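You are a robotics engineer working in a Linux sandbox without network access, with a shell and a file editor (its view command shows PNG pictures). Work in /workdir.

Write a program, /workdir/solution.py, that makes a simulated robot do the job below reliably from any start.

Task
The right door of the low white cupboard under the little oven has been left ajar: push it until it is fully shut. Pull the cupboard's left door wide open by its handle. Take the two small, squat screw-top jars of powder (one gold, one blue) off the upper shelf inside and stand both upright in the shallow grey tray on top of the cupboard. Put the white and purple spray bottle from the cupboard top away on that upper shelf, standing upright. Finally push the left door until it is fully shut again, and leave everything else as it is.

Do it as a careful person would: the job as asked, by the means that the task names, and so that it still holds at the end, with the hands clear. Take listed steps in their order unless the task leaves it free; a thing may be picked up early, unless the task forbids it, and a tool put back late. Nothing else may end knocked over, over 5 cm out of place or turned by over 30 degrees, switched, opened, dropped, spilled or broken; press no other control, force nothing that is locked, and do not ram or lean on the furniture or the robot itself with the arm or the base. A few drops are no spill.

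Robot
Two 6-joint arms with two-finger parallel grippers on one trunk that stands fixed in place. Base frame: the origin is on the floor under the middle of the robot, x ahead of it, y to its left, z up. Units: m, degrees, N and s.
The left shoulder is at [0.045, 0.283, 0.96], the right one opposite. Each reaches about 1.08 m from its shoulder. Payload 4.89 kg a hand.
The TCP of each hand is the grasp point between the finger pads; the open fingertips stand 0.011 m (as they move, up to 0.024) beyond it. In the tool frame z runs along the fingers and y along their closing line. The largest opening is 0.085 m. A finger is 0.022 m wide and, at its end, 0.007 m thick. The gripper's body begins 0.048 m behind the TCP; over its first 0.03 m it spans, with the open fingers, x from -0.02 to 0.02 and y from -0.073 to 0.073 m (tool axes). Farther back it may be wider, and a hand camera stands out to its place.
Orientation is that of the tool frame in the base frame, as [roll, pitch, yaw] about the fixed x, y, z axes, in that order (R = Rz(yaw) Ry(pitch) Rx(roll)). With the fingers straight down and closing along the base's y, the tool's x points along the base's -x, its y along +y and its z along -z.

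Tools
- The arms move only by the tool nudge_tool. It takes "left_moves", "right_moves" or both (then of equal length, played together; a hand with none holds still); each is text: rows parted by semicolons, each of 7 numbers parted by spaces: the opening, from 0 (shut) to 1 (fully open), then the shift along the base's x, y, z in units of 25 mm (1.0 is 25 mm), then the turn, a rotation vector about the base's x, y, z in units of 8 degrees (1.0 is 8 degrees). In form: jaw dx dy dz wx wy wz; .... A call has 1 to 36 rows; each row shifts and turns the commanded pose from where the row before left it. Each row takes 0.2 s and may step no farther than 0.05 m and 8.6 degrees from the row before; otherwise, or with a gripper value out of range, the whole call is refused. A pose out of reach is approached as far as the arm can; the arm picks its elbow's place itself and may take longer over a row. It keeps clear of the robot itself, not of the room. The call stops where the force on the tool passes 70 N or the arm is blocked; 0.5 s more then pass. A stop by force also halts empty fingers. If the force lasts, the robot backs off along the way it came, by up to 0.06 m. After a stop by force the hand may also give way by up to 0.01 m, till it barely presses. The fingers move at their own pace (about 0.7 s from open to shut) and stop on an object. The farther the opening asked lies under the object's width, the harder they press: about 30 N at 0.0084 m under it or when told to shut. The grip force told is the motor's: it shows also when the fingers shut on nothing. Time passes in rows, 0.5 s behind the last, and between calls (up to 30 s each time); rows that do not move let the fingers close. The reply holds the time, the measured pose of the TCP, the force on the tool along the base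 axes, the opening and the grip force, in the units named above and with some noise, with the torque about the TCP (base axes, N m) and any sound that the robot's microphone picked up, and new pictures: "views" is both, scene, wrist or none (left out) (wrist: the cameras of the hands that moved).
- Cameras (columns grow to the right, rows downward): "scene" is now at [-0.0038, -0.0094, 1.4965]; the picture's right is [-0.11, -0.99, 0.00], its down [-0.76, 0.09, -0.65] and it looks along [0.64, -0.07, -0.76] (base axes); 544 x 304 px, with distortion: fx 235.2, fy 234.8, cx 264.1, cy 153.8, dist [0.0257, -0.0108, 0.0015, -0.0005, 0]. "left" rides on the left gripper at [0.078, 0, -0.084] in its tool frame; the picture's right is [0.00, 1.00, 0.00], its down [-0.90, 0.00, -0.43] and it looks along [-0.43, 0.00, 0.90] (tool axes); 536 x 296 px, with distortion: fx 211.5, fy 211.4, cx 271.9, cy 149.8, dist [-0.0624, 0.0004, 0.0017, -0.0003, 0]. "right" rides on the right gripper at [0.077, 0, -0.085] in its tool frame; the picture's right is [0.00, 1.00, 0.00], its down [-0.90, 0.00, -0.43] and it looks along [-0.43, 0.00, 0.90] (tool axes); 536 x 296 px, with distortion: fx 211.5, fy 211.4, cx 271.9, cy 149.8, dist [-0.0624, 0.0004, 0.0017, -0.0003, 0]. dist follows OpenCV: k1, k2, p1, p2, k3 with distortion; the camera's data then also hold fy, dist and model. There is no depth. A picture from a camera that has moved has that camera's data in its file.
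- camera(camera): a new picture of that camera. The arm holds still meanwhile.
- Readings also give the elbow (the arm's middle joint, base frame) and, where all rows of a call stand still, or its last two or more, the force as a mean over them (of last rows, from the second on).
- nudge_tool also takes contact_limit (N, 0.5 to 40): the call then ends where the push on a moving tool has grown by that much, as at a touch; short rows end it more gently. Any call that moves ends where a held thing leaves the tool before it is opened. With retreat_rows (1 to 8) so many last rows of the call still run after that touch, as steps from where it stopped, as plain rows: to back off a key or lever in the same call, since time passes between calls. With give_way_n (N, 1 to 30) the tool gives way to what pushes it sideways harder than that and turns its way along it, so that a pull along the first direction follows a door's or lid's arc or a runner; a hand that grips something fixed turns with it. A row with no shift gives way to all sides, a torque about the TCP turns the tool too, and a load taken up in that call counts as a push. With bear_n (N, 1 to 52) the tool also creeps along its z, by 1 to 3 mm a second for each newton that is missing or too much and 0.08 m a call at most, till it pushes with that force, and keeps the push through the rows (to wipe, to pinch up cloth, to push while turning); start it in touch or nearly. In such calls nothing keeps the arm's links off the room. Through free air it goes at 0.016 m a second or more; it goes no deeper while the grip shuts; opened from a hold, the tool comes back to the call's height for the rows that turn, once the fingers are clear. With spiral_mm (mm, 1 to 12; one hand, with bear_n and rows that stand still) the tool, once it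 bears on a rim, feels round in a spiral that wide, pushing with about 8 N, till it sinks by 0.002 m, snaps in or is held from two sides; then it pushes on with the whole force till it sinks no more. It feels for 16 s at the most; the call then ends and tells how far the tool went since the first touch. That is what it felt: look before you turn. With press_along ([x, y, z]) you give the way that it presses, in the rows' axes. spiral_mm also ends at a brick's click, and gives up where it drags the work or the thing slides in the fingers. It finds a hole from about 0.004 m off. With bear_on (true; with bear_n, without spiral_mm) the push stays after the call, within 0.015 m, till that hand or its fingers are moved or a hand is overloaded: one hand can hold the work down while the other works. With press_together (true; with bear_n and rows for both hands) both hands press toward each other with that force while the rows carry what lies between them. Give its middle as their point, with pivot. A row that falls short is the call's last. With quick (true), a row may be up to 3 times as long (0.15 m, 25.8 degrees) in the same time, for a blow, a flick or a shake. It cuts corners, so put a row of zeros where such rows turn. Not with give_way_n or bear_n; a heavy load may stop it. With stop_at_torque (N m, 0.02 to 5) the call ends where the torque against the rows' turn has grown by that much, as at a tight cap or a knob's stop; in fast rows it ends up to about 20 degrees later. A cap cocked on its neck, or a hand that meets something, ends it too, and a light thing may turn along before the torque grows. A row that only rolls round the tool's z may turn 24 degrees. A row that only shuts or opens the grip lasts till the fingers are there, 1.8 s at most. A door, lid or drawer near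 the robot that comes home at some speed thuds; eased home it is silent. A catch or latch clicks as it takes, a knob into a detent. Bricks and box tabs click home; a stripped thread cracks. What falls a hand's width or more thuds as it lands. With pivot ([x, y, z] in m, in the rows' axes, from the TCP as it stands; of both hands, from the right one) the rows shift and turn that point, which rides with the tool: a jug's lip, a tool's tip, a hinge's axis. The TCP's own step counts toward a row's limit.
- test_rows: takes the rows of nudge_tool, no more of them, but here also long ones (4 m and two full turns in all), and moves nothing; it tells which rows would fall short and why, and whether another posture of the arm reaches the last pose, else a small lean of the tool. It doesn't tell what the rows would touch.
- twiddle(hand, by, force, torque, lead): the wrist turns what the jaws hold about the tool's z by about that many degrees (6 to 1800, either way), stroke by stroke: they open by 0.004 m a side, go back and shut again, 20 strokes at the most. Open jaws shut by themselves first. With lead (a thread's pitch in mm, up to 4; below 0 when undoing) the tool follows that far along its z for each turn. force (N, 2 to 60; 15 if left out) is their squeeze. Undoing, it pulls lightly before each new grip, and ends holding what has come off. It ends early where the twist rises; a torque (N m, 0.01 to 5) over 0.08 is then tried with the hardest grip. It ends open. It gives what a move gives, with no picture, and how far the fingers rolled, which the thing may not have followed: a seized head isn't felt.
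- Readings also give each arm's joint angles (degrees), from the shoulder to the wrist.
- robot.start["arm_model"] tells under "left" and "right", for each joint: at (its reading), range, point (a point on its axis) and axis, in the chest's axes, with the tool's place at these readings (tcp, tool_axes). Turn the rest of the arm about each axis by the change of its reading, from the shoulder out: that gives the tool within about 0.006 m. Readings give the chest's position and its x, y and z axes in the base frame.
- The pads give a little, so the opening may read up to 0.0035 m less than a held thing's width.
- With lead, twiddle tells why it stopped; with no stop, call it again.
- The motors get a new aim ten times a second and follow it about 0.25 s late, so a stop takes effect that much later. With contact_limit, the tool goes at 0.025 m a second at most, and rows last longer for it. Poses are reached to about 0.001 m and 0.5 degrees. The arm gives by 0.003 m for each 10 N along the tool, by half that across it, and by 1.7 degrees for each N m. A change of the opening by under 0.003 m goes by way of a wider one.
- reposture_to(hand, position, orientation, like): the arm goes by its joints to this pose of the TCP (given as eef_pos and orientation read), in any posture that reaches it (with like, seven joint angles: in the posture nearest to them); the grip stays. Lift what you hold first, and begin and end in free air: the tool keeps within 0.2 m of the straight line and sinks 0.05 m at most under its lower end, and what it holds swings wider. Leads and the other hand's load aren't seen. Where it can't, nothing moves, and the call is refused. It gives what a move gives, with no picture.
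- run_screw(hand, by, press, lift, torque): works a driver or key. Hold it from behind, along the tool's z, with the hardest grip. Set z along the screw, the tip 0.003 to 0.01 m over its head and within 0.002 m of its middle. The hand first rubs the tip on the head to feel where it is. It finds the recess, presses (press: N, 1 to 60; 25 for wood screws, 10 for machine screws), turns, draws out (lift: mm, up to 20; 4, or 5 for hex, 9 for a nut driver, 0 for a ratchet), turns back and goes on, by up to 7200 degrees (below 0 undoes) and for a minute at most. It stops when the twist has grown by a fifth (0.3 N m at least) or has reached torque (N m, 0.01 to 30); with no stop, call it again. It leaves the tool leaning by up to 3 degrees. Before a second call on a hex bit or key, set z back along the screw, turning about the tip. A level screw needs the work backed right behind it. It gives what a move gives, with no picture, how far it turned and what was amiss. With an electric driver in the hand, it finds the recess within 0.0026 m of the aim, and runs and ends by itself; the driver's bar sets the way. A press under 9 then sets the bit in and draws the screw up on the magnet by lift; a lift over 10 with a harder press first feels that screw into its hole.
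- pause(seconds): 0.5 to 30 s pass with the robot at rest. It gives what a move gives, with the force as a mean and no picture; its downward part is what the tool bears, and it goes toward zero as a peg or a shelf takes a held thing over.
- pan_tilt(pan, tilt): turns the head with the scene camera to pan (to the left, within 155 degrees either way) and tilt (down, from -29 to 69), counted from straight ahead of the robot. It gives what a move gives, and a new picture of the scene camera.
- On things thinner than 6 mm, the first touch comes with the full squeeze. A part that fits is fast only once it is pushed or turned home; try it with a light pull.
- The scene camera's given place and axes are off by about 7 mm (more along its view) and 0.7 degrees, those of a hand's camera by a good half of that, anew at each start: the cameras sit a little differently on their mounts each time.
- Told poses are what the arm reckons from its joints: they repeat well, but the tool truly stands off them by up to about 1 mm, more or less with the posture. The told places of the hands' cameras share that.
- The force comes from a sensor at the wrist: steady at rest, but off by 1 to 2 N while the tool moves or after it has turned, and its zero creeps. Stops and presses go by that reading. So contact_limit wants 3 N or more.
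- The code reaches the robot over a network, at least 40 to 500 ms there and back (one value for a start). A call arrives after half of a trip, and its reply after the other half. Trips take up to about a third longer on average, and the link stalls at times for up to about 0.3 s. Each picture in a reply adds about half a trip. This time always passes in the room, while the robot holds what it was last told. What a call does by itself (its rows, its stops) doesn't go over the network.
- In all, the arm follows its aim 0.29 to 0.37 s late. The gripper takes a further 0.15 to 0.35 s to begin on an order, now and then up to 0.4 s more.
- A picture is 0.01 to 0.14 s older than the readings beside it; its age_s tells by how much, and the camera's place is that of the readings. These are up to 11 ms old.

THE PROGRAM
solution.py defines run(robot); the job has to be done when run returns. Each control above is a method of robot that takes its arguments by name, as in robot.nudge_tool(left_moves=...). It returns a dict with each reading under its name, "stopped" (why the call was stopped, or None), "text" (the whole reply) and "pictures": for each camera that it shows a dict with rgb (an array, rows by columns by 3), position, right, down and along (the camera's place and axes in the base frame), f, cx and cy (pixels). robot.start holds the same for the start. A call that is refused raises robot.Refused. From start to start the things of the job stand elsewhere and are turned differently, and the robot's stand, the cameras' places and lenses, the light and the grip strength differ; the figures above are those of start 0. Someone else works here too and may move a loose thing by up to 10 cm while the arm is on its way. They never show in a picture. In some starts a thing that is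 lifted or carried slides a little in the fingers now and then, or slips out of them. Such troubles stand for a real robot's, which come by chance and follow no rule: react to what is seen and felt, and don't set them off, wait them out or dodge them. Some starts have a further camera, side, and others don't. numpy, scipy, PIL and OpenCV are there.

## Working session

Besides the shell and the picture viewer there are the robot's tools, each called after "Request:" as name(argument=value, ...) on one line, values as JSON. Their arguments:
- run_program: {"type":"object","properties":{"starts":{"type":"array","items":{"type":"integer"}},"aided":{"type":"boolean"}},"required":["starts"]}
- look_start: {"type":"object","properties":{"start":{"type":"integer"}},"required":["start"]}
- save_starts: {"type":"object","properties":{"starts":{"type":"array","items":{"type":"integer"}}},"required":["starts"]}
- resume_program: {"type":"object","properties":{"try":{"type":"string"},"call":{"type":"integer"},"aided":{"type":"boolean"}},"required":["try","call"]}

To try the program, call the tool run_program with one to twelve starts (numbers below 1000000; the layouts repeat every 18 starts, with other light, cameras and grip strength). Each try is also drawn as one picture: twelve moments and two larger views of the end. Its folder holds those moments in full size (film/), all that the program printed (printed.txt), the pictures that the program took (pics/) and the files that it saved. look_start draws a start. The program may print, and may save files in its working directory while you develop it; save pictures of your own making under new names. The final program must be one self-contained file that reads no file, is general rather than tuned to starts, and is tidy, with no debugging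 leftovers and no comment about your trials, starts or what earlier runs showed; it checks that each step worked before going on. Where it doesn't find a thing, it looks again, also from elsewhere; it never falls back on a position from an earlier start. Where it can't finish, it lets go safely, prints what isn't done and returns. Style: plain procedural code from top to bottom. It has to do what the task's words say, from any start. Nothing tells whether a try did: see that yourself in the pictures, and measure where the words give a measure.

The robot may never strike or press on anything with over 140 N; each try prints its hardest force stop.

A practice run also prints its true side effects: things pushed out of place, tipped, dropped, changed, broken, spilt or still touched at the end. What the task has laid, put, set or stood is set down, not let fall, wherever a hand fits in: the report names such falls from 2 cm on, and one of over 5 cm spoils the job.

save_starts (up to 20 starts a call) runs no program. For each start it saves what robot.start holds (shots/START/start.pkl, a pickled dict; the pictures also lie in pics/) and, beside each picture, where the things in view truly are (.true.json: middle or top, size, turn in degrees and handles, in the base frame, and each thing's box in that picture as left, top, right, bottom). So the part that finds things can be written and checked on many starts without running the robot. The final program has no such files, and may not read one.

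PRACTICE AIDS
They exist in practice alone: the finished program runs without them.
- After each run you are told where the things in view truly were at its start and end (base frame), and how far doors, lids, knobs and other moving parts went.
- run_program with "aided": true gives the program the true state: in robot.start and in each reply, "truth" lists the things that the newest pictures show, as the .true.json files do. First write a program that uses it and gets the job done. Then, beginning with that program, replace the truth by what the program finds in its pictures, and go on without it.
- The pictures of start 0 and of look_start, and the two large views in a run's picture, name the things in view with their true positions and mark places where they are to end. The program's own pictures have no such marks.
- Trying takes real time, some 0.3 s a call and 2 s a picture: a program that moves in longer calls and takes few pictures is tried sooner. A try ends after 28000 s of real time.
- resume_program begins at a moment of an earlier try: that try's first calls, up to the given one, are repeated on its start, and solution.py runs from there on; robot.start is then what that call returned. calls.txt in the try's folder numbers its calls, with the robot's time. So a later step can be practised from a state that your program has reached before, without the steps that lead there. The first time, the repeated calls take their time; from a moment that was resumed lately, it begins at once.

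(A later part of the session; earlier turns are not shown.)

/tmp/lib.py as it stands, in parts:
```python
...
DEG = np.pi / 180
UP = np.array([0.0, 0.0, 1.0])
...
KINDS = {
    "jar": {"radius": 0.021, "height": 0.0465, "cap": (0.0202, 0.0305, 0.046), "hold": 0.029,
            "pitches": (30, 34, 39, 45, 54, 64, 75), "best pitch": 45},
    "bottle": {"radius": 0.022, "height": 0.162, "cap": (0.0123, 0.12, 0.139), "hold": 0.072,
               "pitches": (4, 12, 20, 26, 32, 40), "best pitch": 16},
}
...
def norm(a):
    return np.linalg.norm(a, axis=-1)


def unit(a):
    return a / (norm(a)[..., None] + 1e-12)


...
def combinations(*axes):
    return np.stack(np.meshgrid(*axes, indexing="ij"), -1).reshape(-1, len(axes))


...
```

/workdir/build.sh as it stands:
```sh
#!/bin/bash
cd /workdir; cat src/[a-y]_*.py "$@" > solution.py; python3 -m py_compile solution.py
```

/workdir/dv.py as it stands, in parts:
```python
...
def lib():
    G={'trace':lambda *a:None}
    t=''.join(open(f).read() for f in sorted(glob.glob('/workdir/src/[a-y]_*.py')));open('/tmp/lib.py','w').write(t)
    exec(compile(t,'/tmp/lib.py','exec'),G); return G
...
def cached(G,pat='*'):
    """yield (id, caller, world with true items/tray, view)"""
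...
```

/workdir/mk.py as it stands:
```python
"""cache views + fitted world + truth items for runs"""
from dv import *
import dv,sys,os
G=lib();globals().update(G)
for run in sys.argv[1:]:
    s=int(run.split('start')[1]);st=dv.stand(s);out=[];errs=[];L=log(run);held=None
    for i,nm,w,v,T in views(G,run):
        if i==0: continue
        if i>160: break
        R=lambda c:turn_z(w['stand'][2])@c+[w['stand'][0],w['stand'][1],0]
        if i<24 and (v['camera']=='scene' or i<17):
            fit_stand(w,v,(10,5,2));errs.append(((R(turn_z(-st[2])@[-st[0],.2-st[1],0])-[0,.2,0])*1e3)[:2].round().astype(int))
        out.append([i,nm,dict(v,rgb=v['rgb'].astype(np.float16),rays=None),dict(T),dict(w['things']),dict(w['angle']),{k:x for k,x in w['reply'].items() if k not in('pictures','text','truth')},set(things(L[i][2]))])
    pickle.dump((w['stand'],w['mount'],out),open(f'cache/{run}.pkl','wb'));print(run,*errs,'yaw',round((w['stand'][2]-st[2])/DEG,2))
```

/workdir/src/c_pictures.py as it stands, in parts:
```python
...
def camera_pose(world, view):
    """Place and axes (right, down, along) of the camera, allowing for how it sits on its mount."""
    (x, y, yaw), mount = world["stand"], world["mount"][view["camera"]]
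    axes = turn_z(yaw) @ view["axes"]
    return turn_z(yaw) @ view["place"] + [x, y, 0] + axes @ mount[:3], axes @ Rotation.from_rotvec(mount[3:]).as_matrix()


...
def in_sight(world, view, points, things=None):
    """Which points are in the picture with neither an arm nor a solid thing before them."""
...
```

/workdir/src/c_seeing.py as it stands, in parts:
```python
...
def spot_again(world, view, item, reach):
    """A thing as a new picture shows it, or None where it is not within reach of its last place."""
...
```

Request:
run_program(starts=[28,29,30,31,32,33,34,35,36], aided=true)

```text
start 28: the program crashed; ended at 216 s after 60 calls; force stops 0; side effects: mica gold is still touched; mica gold/cap is still touched; picture: runs/012_start28/film.png
truly, at the start (base frame, m): right cupboard door middle [0.774, -0.565, 0.441], turned to 20.0 degrees (shut 0.0, open 108.0); left cupboard door middle [0.851, -0.106, 0.441], turned to 0.0 degrees (shut 0.0, open 108.0); drying tray middle [1.04, -0.209, 0.811], turned -66.0 degrees; mould release spray middle [1.088, 0.006, 0.87], turned 35.0 degrees; top cupboard shelf top [1.099, -0.33, 0.449], turned -90.0 degrees; cordless glue gun middle [0.603, 0.345, 0.766], turned -70.0 degrees; glue gun trigger middle [0.61, 0.353, 0.766], turned to -0.0 degrees (shut 0.0, open 20.0)
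truly, at the end (base frame, m): right cupboard door middle [0.851, -0.554, 0.441], turned to -0.0 degrees (shut 0.0, open 108.0); left cupboard door middle [0.618, 0.126, 0.441], turned to 94.3 degrees (shut 0.0, open 108.0); jar of gold mica middle [0.897, -0.17, 0.531], turned -90.0 degrees; drying tray middle [1.04, -0.209, 0.811], turned -66.0 degrees; jar of blue mica middle [0.897, -0.07, 0.47], turned -90.0 degrees; mould release spray middle [1.088, 0.006, 0.87], turned 35.0 degrees; top cupboard shelf top [1.099, -0.33, 0.449], turned -90.0 degrees; gold mica jar lid middle [0.897, -0.17, 0.551], turned -90.0 degrees; blue mica jar lid middle [0.897, -0.07, 0.49], turned -90.0 degrees; safety goggles middle [0.967, -0.43, 0.486], turned -90.0 degrees; rubber gloves middle [1.183, -0.452, 0.457], turned -90.0 degrees; paper mixing cup middle [0.999, -0.065, 0.138], turned -40.0 degrees
truly, parts that move: right cupboard door turns from 0 (shut) to 108 (open) degrees: 20 at the start, 0 to 20 on the way, -0 at the end; left cupboard door turns from 0 (shut) to 108 (open) degrees: 0 at the start, 0 to 94.3 on the way, 94.3 at the end; glue gun trigger turns from 0 (shut) to 20 (open) degrees: -0 at the start, -0 to -0 on the way, -0 at the end; spray button slides from 0 (shut) to 7 (open) mm: -0 at the start, -0 to -0 on the way, -0 at the end; clay oven door turns from 0 (shut) to 88 (open) degrees: -0 at the start, -0 to -0 on the way, -0 at the end; clay oven timer dial turns from 0 (shut) to 270 (open) degrees: 0 at the start, 0 to 0 on the way, 0 at the end; clay oven temperature dial turns from 0 (shut) to 270 (open) degrees: 0 at the start, 0 to 0 on the way, 0 at the end; top steel cabinet drawer slides from 0 (shut) to 315 (open) mm: 0 at the start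, 0 to 0 on the way, 0 at the end
  #cpu 29
Traceback (most recent call last):
  File "solution.py", line 1461, in run
    try: _run(r)
         ~~~~^^^
  File "solution.py", line 1434, in run
    if not attempt(world, step, *arguments):
           ~~~~~~~^^^^^^^^^^^^^^^^^^^^^^^^^
  File "solution.py", line 1413, in attempt
    step(world, *arguments)
    ~~~~^^^^^^^^^^^^^^^^^^^
  File "solution.py", line 1371, in stand_jars_in_tray
    put_in_tray(world, more)
    ~~~~~~~~~~~^^^^^^^^^^^^^
  File "solution.py", line 1299, in put_in_tray
    bring(world, vantage(world, postures[0]))
                 ~~~~~~~^^^^^^^^^^^^^^^^^^^^
TypeError: vantage() missing 1 required positional argument: 'posture'

start 29: the program crashed; ended at 258 s after 68 calls; force stops 0; side effects: mica gold is still touched; mica gold/cap is still touched; picture: runs/012_start29/film.png
truly, at the start (base frame, m): right cupboard door middle [0.624, -0.365, 0.441], turned to 20.0 degrees (shut 0.0, open 108.0); left cupboard door middle [0.701, 0.094, 0.441], turned to 0.0 degrees (shut 0.0, open 108.0); drying tray middle [0.822, 0.098, 0.811], turned -14.0 degrees; mould release spray middle [0.753, 0.247, 0.87], turned 177.0 degrees; spray button middle [0.753, 0.247, 0.954], slid to -0.0 (shut 0.0, open 0.007); clay oven door middle [0.802, -0.301, 0.943], turned to -0.0 degrees (shut 0.0, open 88.0); clay oven temperature dial middle [0.788, -0.522, 0.992], turned to 0.0 degrees (shut 0.0, open 270.0); degasser vent valve middle [0.894, 0.568, 1.046], turned to 90.0 degrees (shut 0.0, open 90.0); clay oven timer dial middle [0.788, -0.522, 0.894], turned to 0.0 degrees (shut 0.0, open 270.0)
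truly, at the end (base frame, m): right cupboard door middle [0.701, -0.354, 0.441], turned to -0.0 degrees (shut 0.0, open 108.0); left cupboard door middle [0.468, 0.33, 0.441], turned to 95.2 degrees (shut 0.0, open 108.0); drying tray middle [0.822, 0.098, 0.811], turned -14.0 degrees; jar of blue mica middle [0.744, 0.13, 0.47], turned -90.0 degrees; mould release spray middle [0.753, 0.247, 0.87], turned 177.0 degrees; top cupboard shelf top [0.949, -0.13, 0.449], turned -90.0 degrees; gold mica jar lid middle [0.745, 0.029, 0.55], turned -90.0 degrees; blue mica jar lid middle [0.744, 0.13, 0.49], turned -90.0 degrees; safety goggles middle [0.813, -0.23, 0.486], turned -90.0 degrees; rubber gloves middle [1.03, -0.253, 0.457], turned -90.0 degrees
truly, parts that move: right cupboard door turns from 0 (shut) to 108 (open) degrees: 20 at the start, 0 to 20 on the way, -0 at the end; left cupboard door turns from 0 (shut) to 108 (open) degrees: 0 at the start, 0 to 95.2 on the way, 95.2 at the end; spray button slides from 0 (shut) to 7 (open) mm: -0 at the start, -0 to -0 on the way, -0 at the end; clay oven door turns from 0 (shut) to 88 (open) degrees: -0 at the start, -0 to -0 on the way, -0 at the end; clay oven temperature dial turns from 0 (shut) to 270 (open) degrees: 0 at the start, 0 to 0 on the way, 0 at the end; degasser vent valve turns from 0 (shut) to 90 (open) degrees: 90 at the start, 90 to 90 on the way, 90 at the end; clay oven timer dial turns from 0 (shut) to 270 (open) degrees: 0 at the start, 0 to 0 on the way, 0 at the end; glue gun trigger turns from 0 (shut) to 20 (open) degrees: -0 at the start, -0 to -0 on the way, -0 at the end
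  #cpu 40
Traceback (most recent call last):
  File "solution.py", line 1461, in run
    try: _run(r)
         ~~~~^^^
  File "solution.py", line 1434, in run
    if not attempt(world, step, *arguments):
           ~~~~~~~^^^^^^^^^^^^^^^^^^^^^^^^^
  File "solution.py", line 1413, in attempt
    step(world, *arguments)
    ~~~~^^^^^^^^^^^^^^^^^^^
  File "solution.py", line 1371, in stand_jars_in_tray
    put_in_tray(world, more)
    ~~~~~~~~~~~^^^^^^^^^^^^^
  File "solution.py", line 1299, in put_in_tray
    bring(world, vantage(world, postures[0]))
                 ~~~~~~~^^^^^^^^^^^^^^^^^^^^
TypeError: vantage() missing 1 required positional argument: 'posture'

start 30: the program crashed; ended at 290 s after 73 calls; force stops 0; side effects: mica gold is still touched; mica gold/cap is still touched; picture: runs/012_start30/film.png
truly, at the start (base frame, m): right cupboard door middle [0.574, -0.465, 0.441], turned to 20.0 degrees (shut 0.0, open 108.0); left cupboard door middle [0.651, -0.006, 0.441], turned to 0.0 degrees (shut 0.0, open 108.0); drying tray middle [0.736, 0.04, 0.811], turned 19.0 degrees; mould release spray middle [0.693, 0.197, 0.87], turned 15.0 degrees; clay oven door middle [0.752, -0.401, 0.943], turned to -0.0 degrees (shut 0.0, open 88.0); spray button middle [0.693, 0.197, 0.954], slid to -0.0 (shut 0.0, open 0.007); clay oven temperature dial middle [0.737, -0.622, 0.992], turned to 0.0 degrees (shut 0.0, open 270.0); clay oven timer dial middle [0.737, -0.622, 0.894], turned to 0.0 degrees (shut 0.0, open 270.0)
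truly, at the end (base frame, m): right cupboard door middle [0.651, -0.454, 0.441], turned to -0.0 degrees (shut 0.0, open 108.0); left cupboard door middle [0.418, 0.21, 0.441], turned to 90.1 degrees (shut 0.0, open 108.0); drying tray middle [0.736, 0.04, 0.811], turned 19.0 degrees; jar of blue mica middle [0.73, 0.052, 0.47], turned -90.0 degrees; mould release spray middle [0.693, 0.197, 0.87], turned 15.0 degrees; top cupboard shelf top [0.899, -0.23, 0.449], turned -90.0 degrees; gold mica jar lid middle [0.73, -0.047, 0.55], turned -90.0 degrees; blue mica jar lid middle [0.73, 0.052, 0.49], turned -90.0 degrees; safety goggles middle [0.799, -0.308, 0.486], turned -90.0 degrees; rubber gloves middle [1.016, -0.331, 0.457], turned -90.0 degrees; paper mixing cup middle [0.769, 0.12, 0.138], turned -90.0 degrees
truly, parts that move: right cupboard door turns from 0 (shut) to 108 (open) degrees: 20 at the start, 0 to 20 on the way, -0 at the end; left cupboard door turns from 0 (shut) to 108 (open) degrees: 0 at the start, 0 to 90.2 on the way, 90.1 at the end; clay oven door turns from 0 (shut) to 88 (open) degrees: -0 at the start, -0 to -0 on the way, -0 at the end; spray button slides from 0 (shut) to 7 (open) mm: -0 at the start, -0 to -0 on the way, -0 at the end; clay oven temperature dial turns from 0 (shut) to 270 (open) degrees: 0 at the start, 0 to 0 on the way, 0 at the end; clay oven timer dial turns from 0 (shut) to 270 (open) degrees: 0 at the start, 0 to 0 on the way, 0 at the end; glue gun trigger turns from 0 (shut) to 20 (open) degrees: -0 at the start, -0 to -0 on the way, -0 at the end; top steel cabinet drawer slides from 0 (shut) to 315 (open) mm: 0 at the start, 0 to 0 on the way, 0 at the end
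  #cpu 59
Traceback (most recent call last):
  File "solution.py", line 1461, in run
    try: _run(r)
         ~~~~^^^
  File "solution.py", line 1434, in run
    if not attempt(world, step, *arguments):
           ~~~~~~~^^^^^^^^^^^^^^^^^^^^^^^^^
  File "solution.py", line 1413, in attempt
    step(world, *arguments)
    ~~~~^^^^^^^^^^^^^^^^^^^
  File "solution.py", line 1371, in stand_jars_in_tray
    put_in_tray(world, more)
    ~~~~~~~~~~~^^^^^^^^^^^^^
  File "solution.py", line 1299, in put_in_tray
    bring(world, vantage(world, postures[0]))
                 ~~~~~~~^^^^^^^^^^^^^^^^^^^^
TypeError: vantage() missing 1 required positional argument: 'posture'

start 31: the program crashed; ended at 290 s after 93 calls; force stops 0; side effects: mica gold is still touched; mica gold/cap is still touched; picture: runs/012_start31/film.png
truly, at the start (base frame, m): right cupboard door middle [0.674, -0.315, 0.441], turned to 20.0 degrees (shut 0.0, open 108.0); left cupboard door middle [0.751, 0.144, 0.441], turned to 0.0 degrees (shut 0.0, open 108.0); drying tray middle [1.059, 0.256, 0.811], turned 167.0 degrees; mould release spray middle [0.827, 0.253, 0.87], turned 96.0 degrees; top cupboard shelf top [0.999, -0.08, 0.449], turned -90.0 degrees; spray button middle [0.827, 0.253, 0.954], slid to -0.0 (shut 0.0, open 0.007); clay oven door middle [0.852, -0.251, 0.943], turned to -0.0 degrees (shut 0.0, open 88.0); cordless glue gun middle [0.503, 0.595, 0.766], turned -70.0 degrees; glue gun trigger middle [0.51, 0.603, 0.766], turned to -0.0 degrees (shut 0.0, open 20.0); degasser door middle [0.948, 0.707, 0.889], turned to 0.0 degrees (shut 0.0, open 105.0)
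truly, at the end (base frame, m): right cupboard door middle [0.751, -0.304, 0.441], turned to -0.0 degrees (shut 0.0, open 108.0); left cupboard door middle [0.518, 0.38, 0.441], turned to 95.3 degrees (shut 0.0, open 108.0); drying tray middle [1.059, 0.256, 0.811], turned 167.0 degrees; jar of blue mica middle [0.859, 0.18, 0.47], turned -90.0 degrees; mould release spray middle [0.805, 0.01, 0.87], turned 78.0 degrees; top cupboard shelf top [0.999, -0.08, 0.449], turned -90.0 degrees; gold mica jar lid middle [0.859, 0.08, 0.55], turned -90.0 degrees; blue mica jar lid middle [0.859, 0.18, 0.49], turned -90.0 degrees; safety goggles middle [0.928, -0.18, 0.486], turned -90.0 degrees; rubber gloves middle [1.145, -0.203, 0.457], turned -90.0 degrees; paper mixing cup middle [0.899, 0.185, 0.138], turned -40.0 degrees; spray button middle [0.805, 0.01, 0.954], slid to -0.0 (shut 0.0, open 0.007)
truly, parts that move: right cupboard door turns from 0 (shut) to 108 (open) degrees: 20 at the start, 0 to 20 on the way, -0 at the end; left cupboard door turns from 0 (shut) to 108 (open) degrees: 0 at the start, 0 to 95.4 on the way, 95.3 at the end; spray button slides from 0 (shut) to 7 (open) mm: -0 at the start, -0 to -0 on the way, -0 at the end; clay oven door turns from 0 (shut) to 88 (open) degrees: -0 at the start, -0 to -0 on the way, -0 at the end; glue gun trigger turns from 0 (shut) to 20 (open) degrees: -0 at the start, -0 to -0 on the way, -0 at the end; degasser door turns from 0 (shut) to 105 (open) degrees: 0 at the start, 0 to 0 on the way, 0 at the end; clay oven timer dial turns from 0 (shut) to 270 (open) degrees: 0 at the start, 0 to 0 on the way, 0 at the end; clay oven temperature dial turns from 0 (shut) to 270 (open) degrees: 0 at the start, 0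 to 0 on the way, 0 at the end
  #cpu 40
Traceback (most recent call last):
  File "solution.py", line 1461, in run
    try: _run(r)
         ~~~~^^^
  File "solution.py", line 1434, in run
    if not attempt(world, step, *arguments):
           ~~~~~~~^^^^^^^^^^^^^^^^^^^^^^^^^
  File "solution.py", line 1413, in attempt
    step(world, *arguments)
    ~~~~^^^^^^^^^^^^^^^^^^^
  File "solution.py", line 1371, in stand_jars_in_tray
    put_in_tray(world, more)
    ~~~~~~~~~~~^^^^^^^^^^^^^
  File "solution.py", line 1299, in put_in_tray
    bring(world, vantage(world, postures[0]))
                 ~~~~~~~^^^^^^^^^^^^^^^^^^^^
TypeError: vantage() missing 1 required positional argument: 'posture'

start 32: the program crashed; ended at 205 s after 60 calls; force stops 0; side effects: mica gold is still touched; mica gold/cap is still touched; picture: runs/012_start32/film.png
truly, at the start (base frame, m): right cupboard door middle [0.724, -0.315, 0.441], turned to 20.0 degrees (shut 0.0, open 108.0); left cupboard door middle [0.801, 0.144, 0.441], turned to 0.0 degrees (shut 0.0, open 108.0); drying tray middle [1.015, 0.139, 0.811], turned -132.0 degrees; mould release spray middle [0.839, 0.291, 0.87], turned 127.0 degrees; top cupboard shelf top [1.049, -0.08, 0.449], turned -90.0 degrees; spray button middle [0.839, 0.291, 0.954], slid to -0.0 (shut 0.0, open 0.007); clay oven door middle [0.902, -0.252, 0.943], turned to -0.0 degrees (shut 0.0, open 88.0); cordless glue gun middle [0.553, 0.595, 0.766], turned -70.0 degrees; glue gun trigger middle [0.56, 0.603, 0.766], turned to -0.0 degrees (shut 0.0, open 20.0)
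truly, at the end (base frame, m): right cupboard door middle [0.801, -0.304, 0.441], turned to -0.0 degrees (shut 0.0, open 108.0); left cupboard door middle [0.568, 0.376, 0.441], turned to 94.2 degrees (shut 0.0, open 108.0); drying tray middle [1.015, 0.139, 0.811], turned -132.0 degrees; jar of blue mica middle [0.88, 0.206, 0.47], turned -90.0 degrees; mould release spray middle [0.839, 0.291, 0.87], turned 127.0 degrees; top cupboard shelf top [1.049, -0.08, 0.449], turned -90.0 degrees; gold mica jar lid middle [0.88, 0.106, 0.55], turned -90.0 degrees; blue mica jar lid middle [0.88, 0.206, 0.49], turned -90.0 degrees; safety goggles middle [0.949, -0.154, 0.486], turned -90.0 degrees; rubber gloves middle [1.166, -0.177, 0.457], turned -90.0 degrees; paper mixing cup middle [0.949, 0.185, 0.138], turned -40.0 degrees
truly, parts that move: right cupboard door turns from 0 (shut) to 108 (open) degrees: 20 at the start, 0 to 20 on the way, -0 at the end; left cupboard door turns from 0 (shut) to 108 (open) degrees: 0 at the start, 0 to 94.2 on the way, 94.2 at the end; spray button slides from 0 (shut) to 7 (open) mm: -0 at the start, -0 to -0 on the way, -0 at the end; clay oven door turns from 0 (shut) to 88 (open) degrees: -0 at the start, -0 to -0 on the way, -0 at the end; glue gun trigger turns from 0 (shut) to 20 (open) degrees: -0 at the start, -0 to -0 on the way, -0 at the end; clay oven timer dial turns from 0 (shut) to 270 (open) degrees: 0 at the start, 0 to 0 on the way, 0 at the end; clay oven temperature dial turns from 0 (shut) to 270 (open) degrees: 0 at the start, 0 to 0 on the way, 0 at the end; top steel cabinet drawer slides from 0 (shut) to 315 (open) mm: 0 at the start, 0 to 0 on the way, 0 at the end
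  #cpu 30
Traceback (most recent call last):
  File "solution.py", line 1461, in run
    try: _run(r)
         ~~~~^^^
  File "solution.py", line 1434, in run
    if not attempt(world, step, *arguments):
           ~~~~~~~^^^^^^^^^^^^^^^^^^^^^^^^^
  File "solution.py", line 1413, in attempt
    step(world, *arguments)
    ~~~~^^^^^^^^^^^^^^^^^^^
  File "solution.py", line 1371, in stand_jars_in_tray
    put_in_tray(world, more)
    ~~~~~~~~~~~^^^^^^^^^^^^^
  File "solution.py", line 1299, in put_in_tray
    bring(world, vantage(world, postures[0]))
                 ~~~~~~~^^^^^^^^^^^^^^^^^^^^
TypeError: vantage() missing 1 required positional argument: 'posture'

start 33: the program crashed; ended at 250 s after 61 calls; force stops 0; side effects: mica gold is still touched; mica gold/cap is still touched; picture: runs/012_start33/film.png
truly, at the start (base frame, m): right cupboard door middle [0.774, -0.165, 0.441], turned to 20.0 degrees (shut 0.0, open 108.0); left cupboard door middle [0.851, 0.294, 0.441], turned to 0.0 degrees (shut 0.0, open 108.0); drying tray middle [1.051, 0.241, 0.811], turned 29.0 degrees; mould release spray middle [1.113, 0.405, 0.87], turned 69.0 degrees; top cupboard shelf top [1.099, 0.07, 0.449], turned -90.0 degrees; clay oven door middle [0.952, -0.102, 0.943], turned to -0.0 degrees (shut 0.0, open 88.0); cordless glue gun middle [0.603, 0.745, 0.766], turned -70.0 degrees; clay oven timer dial middle [0.938, -0.322, 0.894], turned to 0.0 degrees (shut 0.0, open 270.0); glue gun trigger middle [0.61, 0.753, 0.766], turned to -0.0 degrees (shut 0.0, open 20.0)
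truly, at the end (base frame, m): right cupboard door middle [0.851, -0.154, 0.441], turned to -0.0 degrees (shut 0.0, open 108.0); left cupboard door middle [0.618, 0.525, 0.441], turned to 93.9 degrees (shut 0.0, open 108.0); drying tray middle [1.051, 0.241, 0.811], turned 29.0 degrees; jar of blue mica middle [0.93, 0.372, 0.47], turned -90.0 degrees; mould release spray middle [1.113, 0.405, 0.87], turned 69.0 degrees; top cupboard shelf top [1.099, 0.07, 0.449], turned -90.0 degrees; gold mica jar lid middle [0.93, 0.271, 0.55], turned -90.0 degrees; blue mica jar lid middle [0.93, 0.372, 0.49], turned -90.0 degrees; safety goggles middle [0.999, 0.012, 0.486], turned -90.0 degrees; rubber gloves middle [1.216, -0.011, 0.457], turned -90.0 degrees; paper mixing cup middle [0.999, 0.335, 0.138], turned -40.0 degrees; paper mixing cup middle [0.969, 0.42, 0.138], turned -90.0 degrees
truly, parts that move: right cupboard door turns from 0 (shut) to 108 (open) degrees: 20 at the start, 0 to 20 on the way, -0 at the end; left cupboard door turns from 0 (shut) to 108 (open) degrees: 0 at the start, 0 to 93.9 on the way, 93.9 at the end; clay oven door turns from 0 (shut) to 88 (open) degrees: -0 at the start, -0 to -0 on the way, -0 at the end; clay oven timer dial turns from 0 (shut) to 270 (open) degrees: 0 at the start, 0 to 0 on the way, 0 at the end; glue gun trigger turns from 0 (shut) to 20 (open) degrees: -0 at the start, -0 to -0 on the way, -0 at the end; spray button slides from 0 (shut) to 7 (open) mm: -0 at the start, -0 to -0 on the way, -0 at the end; clay oven temperature dial turns from 0 (shut) to 270 (open) degrees: 0 at the start, 0 to 0 on the way, 0 at the end; top steel cabinet drawer slides from 0 (shut) to 315 (open) mm: 0 at the start, 0 to 0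 on the way, 0 at the end
  #cpu 30
Traceback (most recent call last):
  File "solution.py", line 1461, in run
    try: _run(r)
         ~~~~^^^
  File "solution.py", line 1434, in run
    if not attempt(world, step, *arguments):
           ~~~~~~~^^^^^^^^^^^^^^^^^^^^^^^^^
  File "solution.py", line 1413, in attempt
    step(world, *arguments)
    ~~~~^^^^^^^^^^^^^^^^^^^
  File "solution.py", line 1371, in stand_jars_in_tray
    put_in_tray(world, more)
    ~~~~~~~~~~~^^^^^^^^^^^^^
  File "solution.py", line 1299, in put_in_tray
    bring(world, vantage(world, postures[0]))
                 ~~~~~~~^^^^^^^^^^^^^^^^^^^^
TypeError: vantage() missing 1 required positional argument: 'posture'

start 34: the program crashed; ended at 291 s after 86 calls; force stops 0; side effects: mica gold is still touched; mica gold/cap is still touched; picture: runs/012_start34/film.png
truly, at the start (base frame, m): right cupboard door middle [0.624, -0.415, 0.441], turned to 20.0 degrees (shut 0.0, open 108.0); left cupboard door middle [0.701, 0.044, 0.441], turned to 0.0 degrees (shut 0.0, open 108.0); drying tray middle [1.042, 0.046, 0.811], turned -102.0 degrees; mould release spray middle [0.776, 0.222, 0.87], turned 15.0 degrees; clay oven door middle [0.802, -0.351, 0.943], turned to -0.0 degrees (shut 0.0, open 88.0); spray button middle [0.776, 0.222, 0.954], slid to -0.0 (shut 0.0, open 0.007); cordless glue gun middle [0.453, 0.495, 0.766], turned -70.0 degrees; clay oven temperature dial middle [0.788, -0.572, 0.992], turned to 0.0 degrees (shut 0.0, open 270.0); glue gun trigger middle [0.46, 0.503, 0.766], turned to -0.0 degrees (shut 0.0, open 20.0)
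truly, at the end (base frame, m): right cupboard door middle [0.701, -0.404, 0.441], turned to -0.0 degrees (shut 0.0, open 108.0); left cupboard door middle [0.468, 0.281, 0.441], turned to 95.4 degrees (shut 0.0, open 108.0); drying tray middle [1.042, 0.046, 0.811], turned -102.0 degrees; jar of blue mica middle [0.78, 0.13, 0.47], turned -90.0 degrees; mould release spray middle [0.992, 0.229, 0.87], turned 14.0 degrees; top cupboard shelf top [0.949, -0.18, 0.449], turned -90.0 degrees; gold mica jar lid middle [0.78, 0.028, 0.55], turned -90.0 degrees; blue mica jar lid middle [0.78, 0.13, 0.49], turned -90.0 degrees; safety goggles middle [0.849, -0.23, 0.486], turned -90.0 degrees; rubber gloves middle [1.066, -0.253, 0.457], turned -90.0 degrees; paper mixing cup middle [0.849, 0.085, 0.138], turned -40.0 degrees
truly, parts that move: right cupboard door turns from 0 (shut) to 108 (open) degrees: 20 at the start, 0 to 20 on the way, -0 at the end; left cupboard door turns from 0 (shut) to 108 (open) degrees: 0 at the start, 0 to 95.6 on the way, 95.4 at the end; clay oven door turns from 0 (shut) to 88 (open) degrees: -0 at the start, -0 to -0 on the way, -0 at the end; spray button slides from 0 (shut) to 7 (open) mm: -0 at the start, -0 to -0 on the way, -0 at the end; clay oven temperature dial turns from 0 (shut) to 270 (open) degrees: 0 at the start, 0 to 0 on the way, 0 at the end; glue gun trigger turns from 0 (shut) to 20 (open) degrees: -0 at the start, -0 to -0 on the way, -0 at the end; clay oven timer dial turns from 0 (shut) to 270 (open) degrees: 0 at the start, 0 to 0 on the way, 0 at the end; top steel cabinet drawer slides from 0 (shut) to 315 (open) mm: 0 at the start, 0 to 0 on the way, 0 at the end
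  #cpu 41
Traceback (most recent call last):
  File "solution.py", line 1461, in run
    try: _run(r)
         ~~~~^^^
  File "solution.py", line 1434, in run
    if not attempt(world, step, *arguments):
           ~~~~~~~^^^^^^^^^^^^^^^^^^^^^^^^^
  File "solution.py", line 1413, in attempt
    step(world, *arguments)
    ~~~~^^^^^^^^^^^^^^^^^^^
  File "solution.py", line 1371, in stand_jars_in_tray
    put_in_tray(world, more)
    ~~~~~~~~~~~^^^^^^^^^^^^^
  File "solution.py", line 1299, in put_in_tray
    bring(world, vantage(world, postures[0]))
                 ~~~~~~~^^^^^^^^^^^^^^^^^^^^
TypeError: vantage() missing 1 required positional argument: 'posture'

start 35: the program crashed; ended at 223 s after 66 calls; force stops 0; side effects: mica gold is still touched; mica gold/cap is still touched; picture: runs/012_start35/film.png
truly, at the start (base frame, m): right cupboard door middle [0.674, -0.315, 0.441], turned to 20.0 degrees (shut 0.0, open 108.0); left cupboard door middle [0.751, 0.144, 0.441], turned to 0.0 degrees (shut 0.0, open 108.0); drying tray middle [0.999, 0.059, 0.811], turned -174.0 degrees; mould release spray middle [0.821, 0.23, 0.87], turned -13.0 degrees; top cupboard shelf top [0.999, -0.08, 0.449], turned -90.0 degrees; spray button middle [0.821, 0.23, 0.954], slid to -0.0 (shut 0.0, open 0.007); clay oven door middle [0.852, -0.251, 0.943], turned to -0.0 degrees (shut 0.0, open 88.0); cordless glue gun middle [0.503, 0.595, 0.766], turned -70.0 degrees; glue gun trigger middle [0.51, 0.603, 0.766], turned to -0.0 degrees (shut 0.0, open 20.0); degasser vent valve middle [0.944, 0.618, 1.046], turned to 90.0 degrees (shut 0.0, open 90.0)
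truly, at the end (base frame, m): right cupboard door middle [0.751, -0.304, 0.441], turned to -0.0 degrees (shut 0.0, open 108.0); left cupboard door middle [0.518, 0.38, 0.441], turned to 95.2 degrees (shut 0.0, open 108.0); drying tray middle [0.999, 0.059, 0.811], turned -174.0 degrees; jar of blue mica middle [0.83, 0.247, 0.47], turned -90.0 degrees; mould release spray middle [0.821, 0.23, 0.87], turned -13.0 degrees; top cupboard shelf top [0.999, -0.08, 0.449], turned -90.0 degrees; gold mica jar lid middle [0.83, 0.147, 0.55], turned -90.0 degrees; blue mica jar lid middle [0.83, 0.247, 0.49], turned -90.0 degrees; safety goggles middle [0.899, -0.113, 0.486], turned -90.0 degrees; rubber gloves middle [1.116, -0.136, 0.457], turned -90.0 degrees; paper mixing cup middle [0.899, 0.185, 0.138], turned -40.0 degrees; spray button middle [0.821, 0.23, 0.954], slid to -0.0 (shut 0.0, open 0.007)
truly, parts that move: right cupboard door turns from 0 (shut) to 108 (open) degrees: 20 at the start, 0 to 20 on the way, -0 at the end; left cupboard door turns from 0 (shut) to 108 (open) degrees: 0 at the start, 0 to 95.2 on the way, 95.2 at the end; spray button slides from 0 (shut) to 7 (open) mm: -0 at the start, -0 to -0 on the way, -0 at the end; clay oven door turns from 0 (shut) to 88 (open) degrees: -0 at the start, -0 to -0 on the way, -0 at the end; glue gun trigger turns from 0 (shut) to 20 (open) degrees: -0 at the start, -0 to -0 on the way, -0 at the end; degasser vent valve turns from 0 (shut) to 90 (open) degrees: 90 at the start, 90 to 90 on the way, 90 at the end; clay oven timer dial turns from 0 (shut) to 270 (open) degrees: 0 at the start, 0 to 0 on the way, 0 at the end; clay oven temperature dial turns from 0 (shut) to 270 (open) degrees: 0 at the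 start, 0 to 0 on the way, 0 at the end
  #cpu 30
Traceback (most recent call last):
  File "solution.py", line 1461, in run
    try: _run(r)
         ~~~~^^^
  File "solution.py", line 1434, in run
    if not attempt(world, step, *arguments):
           ~~~~~~~^^^^^^^^^^^^^^^^^^^^^^^^^
  File "solution.py", line 1413, in attempt
    step(world, *arguments)
    ~~~~^^^^^^^^^^^^^^^^^^^
  File "solution.py", line 1371, in stand_jars_in_tray
    put_in_tray(world, more)
    ~~~~~~~~~~~^^^^^^^^^^^^^
  File "solution.py", line 1299, in put_in_tray
    bring(world, vantage(world, postures[0]))
                 ~~~~~~~^^^^^^^^^^^^^^^^^^^^
TypeError: vantage() missing 1 required positional argument: 'posture'

start 36: the program crashed; ended at 225 s after 65 calls; force stops 0; side effects: mica gold is still touched; mica gold/cap is still touched; picture: runs/012_start36/film.png
truly, at the start (base frame, m): right cupboard door middle [0.674, -0.365, 0.441], turned to 20.0 degrees (shut 0.0, open 108.0); left cupboard door middle [0.751, 0.094, 0.441], turned to 0.0 degrees (shut 0.0, open 108.0); drying tray middle [0.986, 0.245, 0.811], turned -103.0 degrees; mould release spray middle [0.8, 0.236, 0.87], turned 46.0 degrees; top cupboard shelf top [0.999, -0.13, 0.449], turned -90.0 degrees; clay oven door middle [0.852, -0.301, 0.943], turned to -0.0 degrees (shut 0.0, open 88.0); spray button middle [0.8, 0.236, 0.954], slid to -0.0 (shut 0.0, open 0.007); clay oven temperature dial middle [0.838, -0.522, 0.992], turned to 0.0 degrees (shut 0.0, open 270.0); clay oven timer dial middle [0.838, -0.522, 0.894], turned to 0.0 degrees (shut 0.0, open 270.0); cordless glue gun middle [0.503, 0.545, 0.766], turned -70.0 degrees
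truly, at the end (base frame, m): right cupboard door middle [0.751, -0.354, 0.441], turned to -0.0 degrees (shut 0.0, open 108.0); left cupboard door middle [0.518, 0.33, 0.441], turned to 95.3 degrees (shut 0.0, open 108.0); jar of gold mica middle [0.792, 0.03, 0.53], turned -90.0 degrees; drying tray middle [0.986, 0.245, 0.811], turned -103.0 degrees; jar of blue mica middle [0.792, 0.13, 0.47], turned -90.0 degrees; mould release spray middle [0.8, 0.236, 0.87], turned 46.0 degrees; top cupboard shelf top [0.999, -0.13, 0.449], turned -90.0 degrees; gold mica jar lid middle [0.792, 0.03, 0.55], turned -90.0 degrees; blue mica jar lid middle [0.792, 0.13, 0.49], turned -90.0 degrees; safety goggles middle [0.861, -0.23, 0.486], turned -90.0 degrees; rubber gloves middle [1.078, -0.253, 0.457], turned -90.0 degrees; paper mixing cup middle [0.899, 0.135, 0.138], turned -40.0 degrees
truly, parts that move: right cupboard door turns from 0 (shut) to 108 (open) degrees: 20 at the start, 0 to 20 on the way, -0 at the end; left cupboard door turns from 0 (shut) to 108 (open) degrees: 0 at the start, 0 to 95.3 on the way, 95.3 at the end; clay oven door turns from 0 (shut) to 88 (open) degrees: -0 at the start, -0 to -0 on the way, -0 at the end; spray button slides from 0 (shut) to 7 (open) mm: -0 at the start, -0 to -0 on the way, -0 at the end; clay oven temperature dial turns from 0 (shut) to 270 (open) degrees: 0 at the start, 0 to 0 on the way, 0 at the end; clay oven timer dial turns from 0 (shut) to 270 (open) degrees: 0 at the start, 0 to 0 on the way, 0 at the end; glue gun trigger turns from 0 (shut) to 20 (open) degrees: -0 at the start, -0 to -0 on the way, -0 at the end; top steel cabinet drawer slides from 0 (shut) to 315 (open) mm: 0 at the start, 0 to 0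 on the way, 0 at the end
  #cpu 33
Traceback (most recent call last):
  File "solution.py", line 1461, in run
    try: _run(r)
         ~~~~^^^
  File "solution.py", line 1434, in run
    if not attempt(world, step, *arguments):
           ~~~~~~~^^^^^^^^^^^^^^^^^^^^^^^^^
  File "solution.py", line 1413, in attempt
    step(world, *arguments)
    ~~~~^^^^^^^^^^^^^^^^^^^
  File "solution.py", line 1371, in stand_jars_in_tray
    put_in_tray(world, more)
    ~~~~~~~~~~~^^^^^^^^^^^^^
  File "solution.py", line 1299, in put_in_tray
    bring(world, vantage(world, postures[0]))
                 ~~~~~~~^^^^^^^^^^^^^^^^^^^^
TypeError: vantage() missing 1 required positional argument: 'posture'
```

```bash
cd /workdir && cat > lint.py <<'E'
import ast,inspect,builtins,symtable
src=open('solution.py').read();G={};exec(compile(src,'solution.py','exec'),G);T=ast.parse(src)
for n in ast.walk(T):
    if isinstance(n,ast.Call) and isinstance(n.func,ast.Name) and inspect.isfunction(G.get(n.func.id)) and not any(isinstance(a,ast.Starred) for a in n.args) and all(k.arg for k in n.keywords):
        try: inspect.signature(G[n.func.id]).bind(*n.args,**{k.arg:0 for k in n.keywords})
        except TypeError as e: print('LINT',n.lineno,n.func.id,e)
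used=set()
def walk(t):
    for s in t.get_symbols():
        if s.is_referenced() and s.is_global():
            used.add(s.get_name())
            if s.get_name() not in G and not hasattr(builtins,s.get_name()): print('LINT undefined',t.get_name(),s.get_name())
        if t.get_type()=='function' and s.is_local() and not s.is_referenced() and s.get_name()[0] not in '_.' and not any(s.get_name() in c.get_identifiers() for c in t.get_children()): print('LINT unused',t.get_name(),s.get_name())
        if t.get_type()=='function' and s.is_local() and inspect.isfunction(G.get(s.get_name())): print('LINT shadows',t.get_name(),s.get_name())
    for c in t.get_children(): walk(c)
walk(symtable.symtable(src,'s','exec'))
u=[k for k in G if k not in used and k not in('run','__builtins__','__doc__')]
if u: print('LINT unused globals',u)
E
echo "python3 lint.py" >> build.sh; ./build.sh src/z_log.py; sed -i 's/vantage(world, postures\[0\])/vantage(world, hand, postures[0])/' src/e_things.py; ./build.sh src/z_log.py; python3 ev.py '012*'; grep -h hold runs/012*/trace.txt
```

```text
LINT 1299 vantage missing a required argument: 'posture'
LINT undefined top name
LINT undefined top share
LINT shadows body_balls opening
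LINT unused clearance stand
LINT unused send_rows to_base
LINT unused send_rows jaw
LINT shadows find_way attempt
LINT unused matches place
LINT unused fit_stand reach
LINT unused door_angle green
LINT unused door_angle pixels
LINT unused forget item
LINT unused load_balls radius
LINT unused load_balls up
LINT unused aside_spots radii
LINT unused aside_spots centres
LINT undefined top name
LINT undefined top share
LINT shadows body_balls opening
LINT unused clearance stand
LINT unused send_rows to_base
LINT unused send_rows jaw
LINT shadows find_way attempt
LINT unused matches place
LINT unused fit_stand reach
LINT unused door_angle green
LINT unused door_angle pixels
LINT unused forget item
LINT unused load_balls radius
LINT unused load_balls up
LINT unused aside_spots radii
LINT unused aside_spots centres
012_start28
012_start29
012_start30
012_start31
012_start32
012_start33
012_start34
012_start35
012_start36
71 hold 0.07 0.565
73 hold 0.072 0.571
66 hold 0.072 0.486
68 hold 0.072 0.462
```

Request:
run_program(starts=[28,36], aided=true)

```text
start 28: the program ran to its end; ended at 386 s after 124 calls; force stops 0; side effects: none; picture: runs/013_start28/film.png
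truly, at the start (base frame, m): right cupboard door middle [0.774, -0.565, 0.441], turned to 20.0 degrees (shut 0.0, open 108.0); left cupboard door middle [0.851, -0.106, 0.441], turned to 0.0 degrees (shut 0.0, open 108.0); drying tray middle [1.04, -0.209, 0.811], turned -66.0 degrees; mould release spray middle [1.088, 0.006, 0.87], turned 35.0 degrees; top cupboard shelf top [1.099, -0.33, 0.449], turned -90.0 degrees; cordless glue gun middle [0.603, 0.345, 0.766], turned -70.0 degrees; glue gun trigger middle [0.61, 0.353, 0.766], turned to -0.0 degrees (shut 0.0, open 20.0)
truly, at the end (base frame, m): right cupboard door middle [0.851, -0.554, 0.441], turned to -0.0 degrees (shut 0.0, open 108.0); left cupboard door middle [0.618, 0.126, 0.441], turned to 94.2 degrees (shut 0.0, open 108.0); jar of gold mica middle [1.052, -0.228, 0.825], turned -107.0 degrees; drying tray middle [1.039, -0.209, 0.811], turned -66.0 degrees; jar of blue mica middle [1.021, -0.166, 0.825], turned -108.0 degrees; mould release spray middle [1.088, 0.006, 0.87], turned 35.0 degrees; top cupboard shelf top [1.099, -0.33, 0.449], turned -90.0 degrees
truly, parts that move: right cupboard door turns from 0 (shut) to 108 (open) degrees: 20 at the start, 0 to 20 on the way, -0 at the end; left cupboard door turns from 0 (shut) to 108 (open) degrees: 0 at the start, 0 to 94.2 on the way, 94.2 at the end; glue gun trigger turns from 0 (shut) to 20 (open) degrees: -0 at the start, -0 to -0 on the way, -0 at the end; spray button slides from 0 (shut) to 7 (open) mm: -0 at the start, -0 to -0 on the way, -0 at the end; clay oven door turns from 0 (shut) to 88 (open) degrees: -0 at the start, -0 to -0 on the way, -0 at the end; clay oven timer dial turns from 0 (shut) to 270 (open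) degrees: 0 at the start, 0 to 0 on the way, 0 at the end; clay oven temperature dial turns from 0 (shut) to 270 (open) degrees: 0 at the start, 0 to 0 on the way, 0 at the end; top steel cabinet drawer slides from 0 (shut) to 315 (open) mm: 0 at the start, 0 to 0 on the way, 0 at the end
Trouble: the bottle is not quite where it was
Trouble: the bottle is no longer where it was
Trouble: the bottle is not quite where it was
Not done: put the bottle on the shelf; shut the left door
  #cpu 48

start 36: the program ran to its end; ended at 525 s after 175 calls; force stops 0; side effects: none; picture: runs/013_start36/film.png
truly, at the start (base frame, m): right cupboard door middle [0.674, -0.365, 0.441], turned to 20.0 degrees (shut 0.0, open 108.0); left cupboard door middle [0.751, 0.094, 0.441], turned to 0.0 degrees (shut 0.0, open 108.0); drying tray middle [0.986, 0.245, 0.811], turned -103.0 degrees; mould release spray middle [0.8, 0.236, 0.87], turned 46.0 degrees; top cupboard shelf top [0.999, -0.13, 0.449], turned -90.0 degrees; clay oven door middle [0.852, -0.301, 0.943], turned to -0.0 degrees (shut 0.0, open 88.0); spray button middle [0.8, 0.236, 0.954], slid to -0.0 (shut 0.0, open 0.007); clay oven temperature dial middle [0.838, -0.522, 0.992], turned to 0.0 degrees (shut 0.0, open 270.0); clay oven timer dial middle [0.838, -0.522, 0.894], turned to 0.0 degrees (shut 0.0, open 270.0); cordless glue gun middle [0.503, 0.545, 0.766], turned -70.0 degrees
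truly, at the end (base frame, m): right cupboard door middle [0.751, -0.354, 0.441], turned to -0.0 degrees (shut 0.0, open 108.0); left cupboard door middle [0.751, 0.094, 0.441], turned to -0.0 degrees (shut 0.0, open 108.0); jar of gold mica middle [0.994, 0.277, 0.825], turned -57.0 degrees; drying tray middle [0.986, 0.245, 0.811], turned -103.0 degrees; jar of blue mica middle [0.976, 0.212, 0.825], turned -92.0 degrees; mould release spray middle [0.843, 0.029, 0.519], turned 23.0 degrees; top cupboard shelf top [0.999, -0.13, 0.449], turned -90.0 degrees
truly, parts that move: right cupboard door turns from 0 (shut) to 108 (open) degrees: 20 at the start, 0 to 20 on the way, -0 at the end; left cupboard door turns from 0 (shut) to 108 (open) degrees: 0 at the start, 0 to 95.1 on the way, -0 at the end; clay oven door turns from 0 (shut) to 88 (open) degrees: -0 at the start, -0 to -0 on the way, -0 at the end; spray button slides from 0 (shut) to 7 (open) mm: -0 at the start, -0 to -0 on the way, -0 at the end; clay oven temperature dial turns from 0 (shut) to 270 (open) degrees: 0 at the start, 0 to 0 on the way, 0 at the end; clay oven timer dial turns from 0 (shut) to 270 (open) degrees: 0 at the start, 0 to 0 on the way, 0 at the end; glue gun trigger turns from 0 (shut) to 20 (open) degrees: -0 at the start, -0 to -0 on the way, -0 at the end; top steel cabinet drawer slides from 0 (shut) to 315 (open) mm: 0 at the start, 0 to 0 on the way, 0 at the end
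Trouble: the bottle is not quite where it was
Done.
  #cpu 69
```

```bash
cd /workdir && sed -i "/print('LINT unused',/d" lint.py && sed -i "s/if s.get_name() not in G and/if t.get_name()!='top' and s.get_name() not in G and/" lint.py; grep -E "bottle|hold" runs/013_start28/trace.txt | tail -n 16; cat > t14.py <<'E'
"""errors of spot_again against truth"""
from dv import *
import dv,time,sys
G=lib();globals().update(G);S=[];G['trace']=lambda *a:S.append(a);R={}
for id_,nm,w,v in cached(G,'01*'):
    if 'peek' in nm or 'check_hold' in nm or 'hover' in nm or ('010_start10' in id_ and int(id_.split(':')[1])>73): continue
    for it in w['items']:
        c=it['foot']+UP*np.mean(KINDS[it['kind']]['cap'][1:])
        if not it['now'] or min(abs(it['foot'][2]-.8),abs(it['foot'][2]-.449))>.005 or not in_sight(w,v,c+combinations([0],[-.02,.02],[-.01,.01])).all(): continue
        spot_again(w,v,it,1);e=(S[-1][2]-it['foot']);ray=c-camera_pose(w,v)[0];h=unit(ray*[1,1,0]);dip=np.arcsin(-unit(ray)[2])/DEG
        k=(it['kind'],'head' if v['camera']=='scene' else 'near' if norm(ray)<.22 else 'far','' if v['camera']=='scene' else int(np.digitize(dip,[15,30,45])))
        R.setdefault(k,[]).append((e@h*1e3,np.cross(h,e)[2]*1e3,S[-1][3]*100,id_[9:]))
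for k in sorted(R,key=str):
    A=np.array([r[:3] for r in R[k]]);print(k,len(A),*[np.percentile(a,[0,50,100]).round(1) for a in A.T],R[k][np.argmax(abs(A[:,0]))][3],R[k][np.argmin(A[:,2])][3])
E
python3 mk.py 013_start28 013_start36; python3 t14.py
```

```text
24 bottle left [0.248 0.336 0.8  ] 0.482
44 bottle left [0.248 0.336 0.8  ] 0.487
72 bottle scene [0.242 0.338 0.8  ] 0.383
94 bottle scene [0.242 0.338 0.8  ] 0.36
96 bottle scene [0.242 0.337 0.8  ] 0.364
96 take bottle left 1 -1 26.0 0.028 0.174
99 bottle left [0.252 0.333 0.8  ] 0.433
101 bottle left [0.235 0.342 0.8  ] 0.318
105 bottle scene [0.242 0.338 0.8  ] 0.38
105 take bottle left 1 -1 26.0 0.014 0.171
107 bottle left [0.257 0.33  0.8  ] 0.414
115 bottle left [0.248 0.336 0.8  ] 0.487
116 take bottle left 1 -1 26.0 0.028 0.174
119 bottle left [0.252 0.332 0.8  ] 0.427
121 bottle left [0.234 0.342 0.8  ] 0.338
013_start28 [-11   6] [-5  2] [-5  1] [-2 -1] [-3 -1] [-3 -2] [-2 -2] [-2 -2] [-2 -2] yaw 0.06
013_start36 [-1  5] [2 3] [2 1] [-1  1] [-2  0] [-2  0] [-1  0] [-1  0] [-1  0] yaw -0.13
('bottle', 'far', 0) 5 [-7.   5.2 13.9] [-0.7  1.2  4.9] [28.9 46.4 50.2] 28:107 10:69
('bottle', 'far', 1) 19 [-3.8  0.8  9.1] [-1.6  0.7  2.9] [42.7 48.8 64.4] 28:9 28:119
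('bottle', 'far', 2) 58 [-2.6  0.7  4.5] [-1.6 -0.3  2. ] [48.  53.2 58.2] 28:24 21:8
('bottle', 'far', 3) 23 [-5.  -1.4  1.6] [-1.1  0.1  2.6] [42.7 51.2 56.1] 24:52 24:27
('bottle', 'head', '') 164 [-5.7  0.8  5.7] [-4.7 -0.1  6.2] [23.8 40.5 49.4] 59:98 20:121
('bottle', 'near', 0) 5 [-16.4 -12.5  -7.1] [-1.8 -0.6  2.5] [31.9 33.9 50.1] 28:101 28:101
('bottle', 'near', 1) 20 [-3.9  1.1  9.5] [-2.9  0.2  2. ] [40.3 56.1 58.4] 36:83 36:83
('bottle', 'near', 2) 11 [-2.5 -0.4  1.6] [-2.9 -0.6  1.5] [35.9 56.  62.2] 20:117 59:77
('jar', 'far', 0) 9 [-3.6  9.4 14.7] [-27.5 -24.3  21.1] [ 0.   7.7 36.4] 10:95 10:95
('jar', 'far', 1) 20 [-29.    0.    4.9] [-16.3   0.4   3.1] [ 6.8 45.7 62.3] 36:95 36:81
('jar', 'far', 2) 22 [-5.3 -1.5  0.8] [-2.8  0.   1.8] [55.  63.1 67. ] 10:51 25:109
('jar', 'far', 3) 69 [-6.3 -1.   2. ] [-5.   0.2  3.1] [47.2 58.2 66.3] 10:50 10:50
('jar', 'head', '') 160 [-5.6  0.   6.2] [-4.9 -0.6  3.8] [46.8 58.8 64.4] 36:76 27:124
('jar', 'near', 1) 7 [-4.3 -2.5  0.9] [-7.2  0.3  1.6] [26.  60.1 63.9] 28:55 24:108
('jar', 'near', 2) 2 [-2.9 -1.2  0.5] [-0.9  0.5  1.8] [50.1 51.6 53.2] 24:114 40:96
('jar', 'near', 3) 60 [-4.2  0.4  3.1] [-2.3  0.   2.4] [42.7 56.2 64.6] 24:79 25:94
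```

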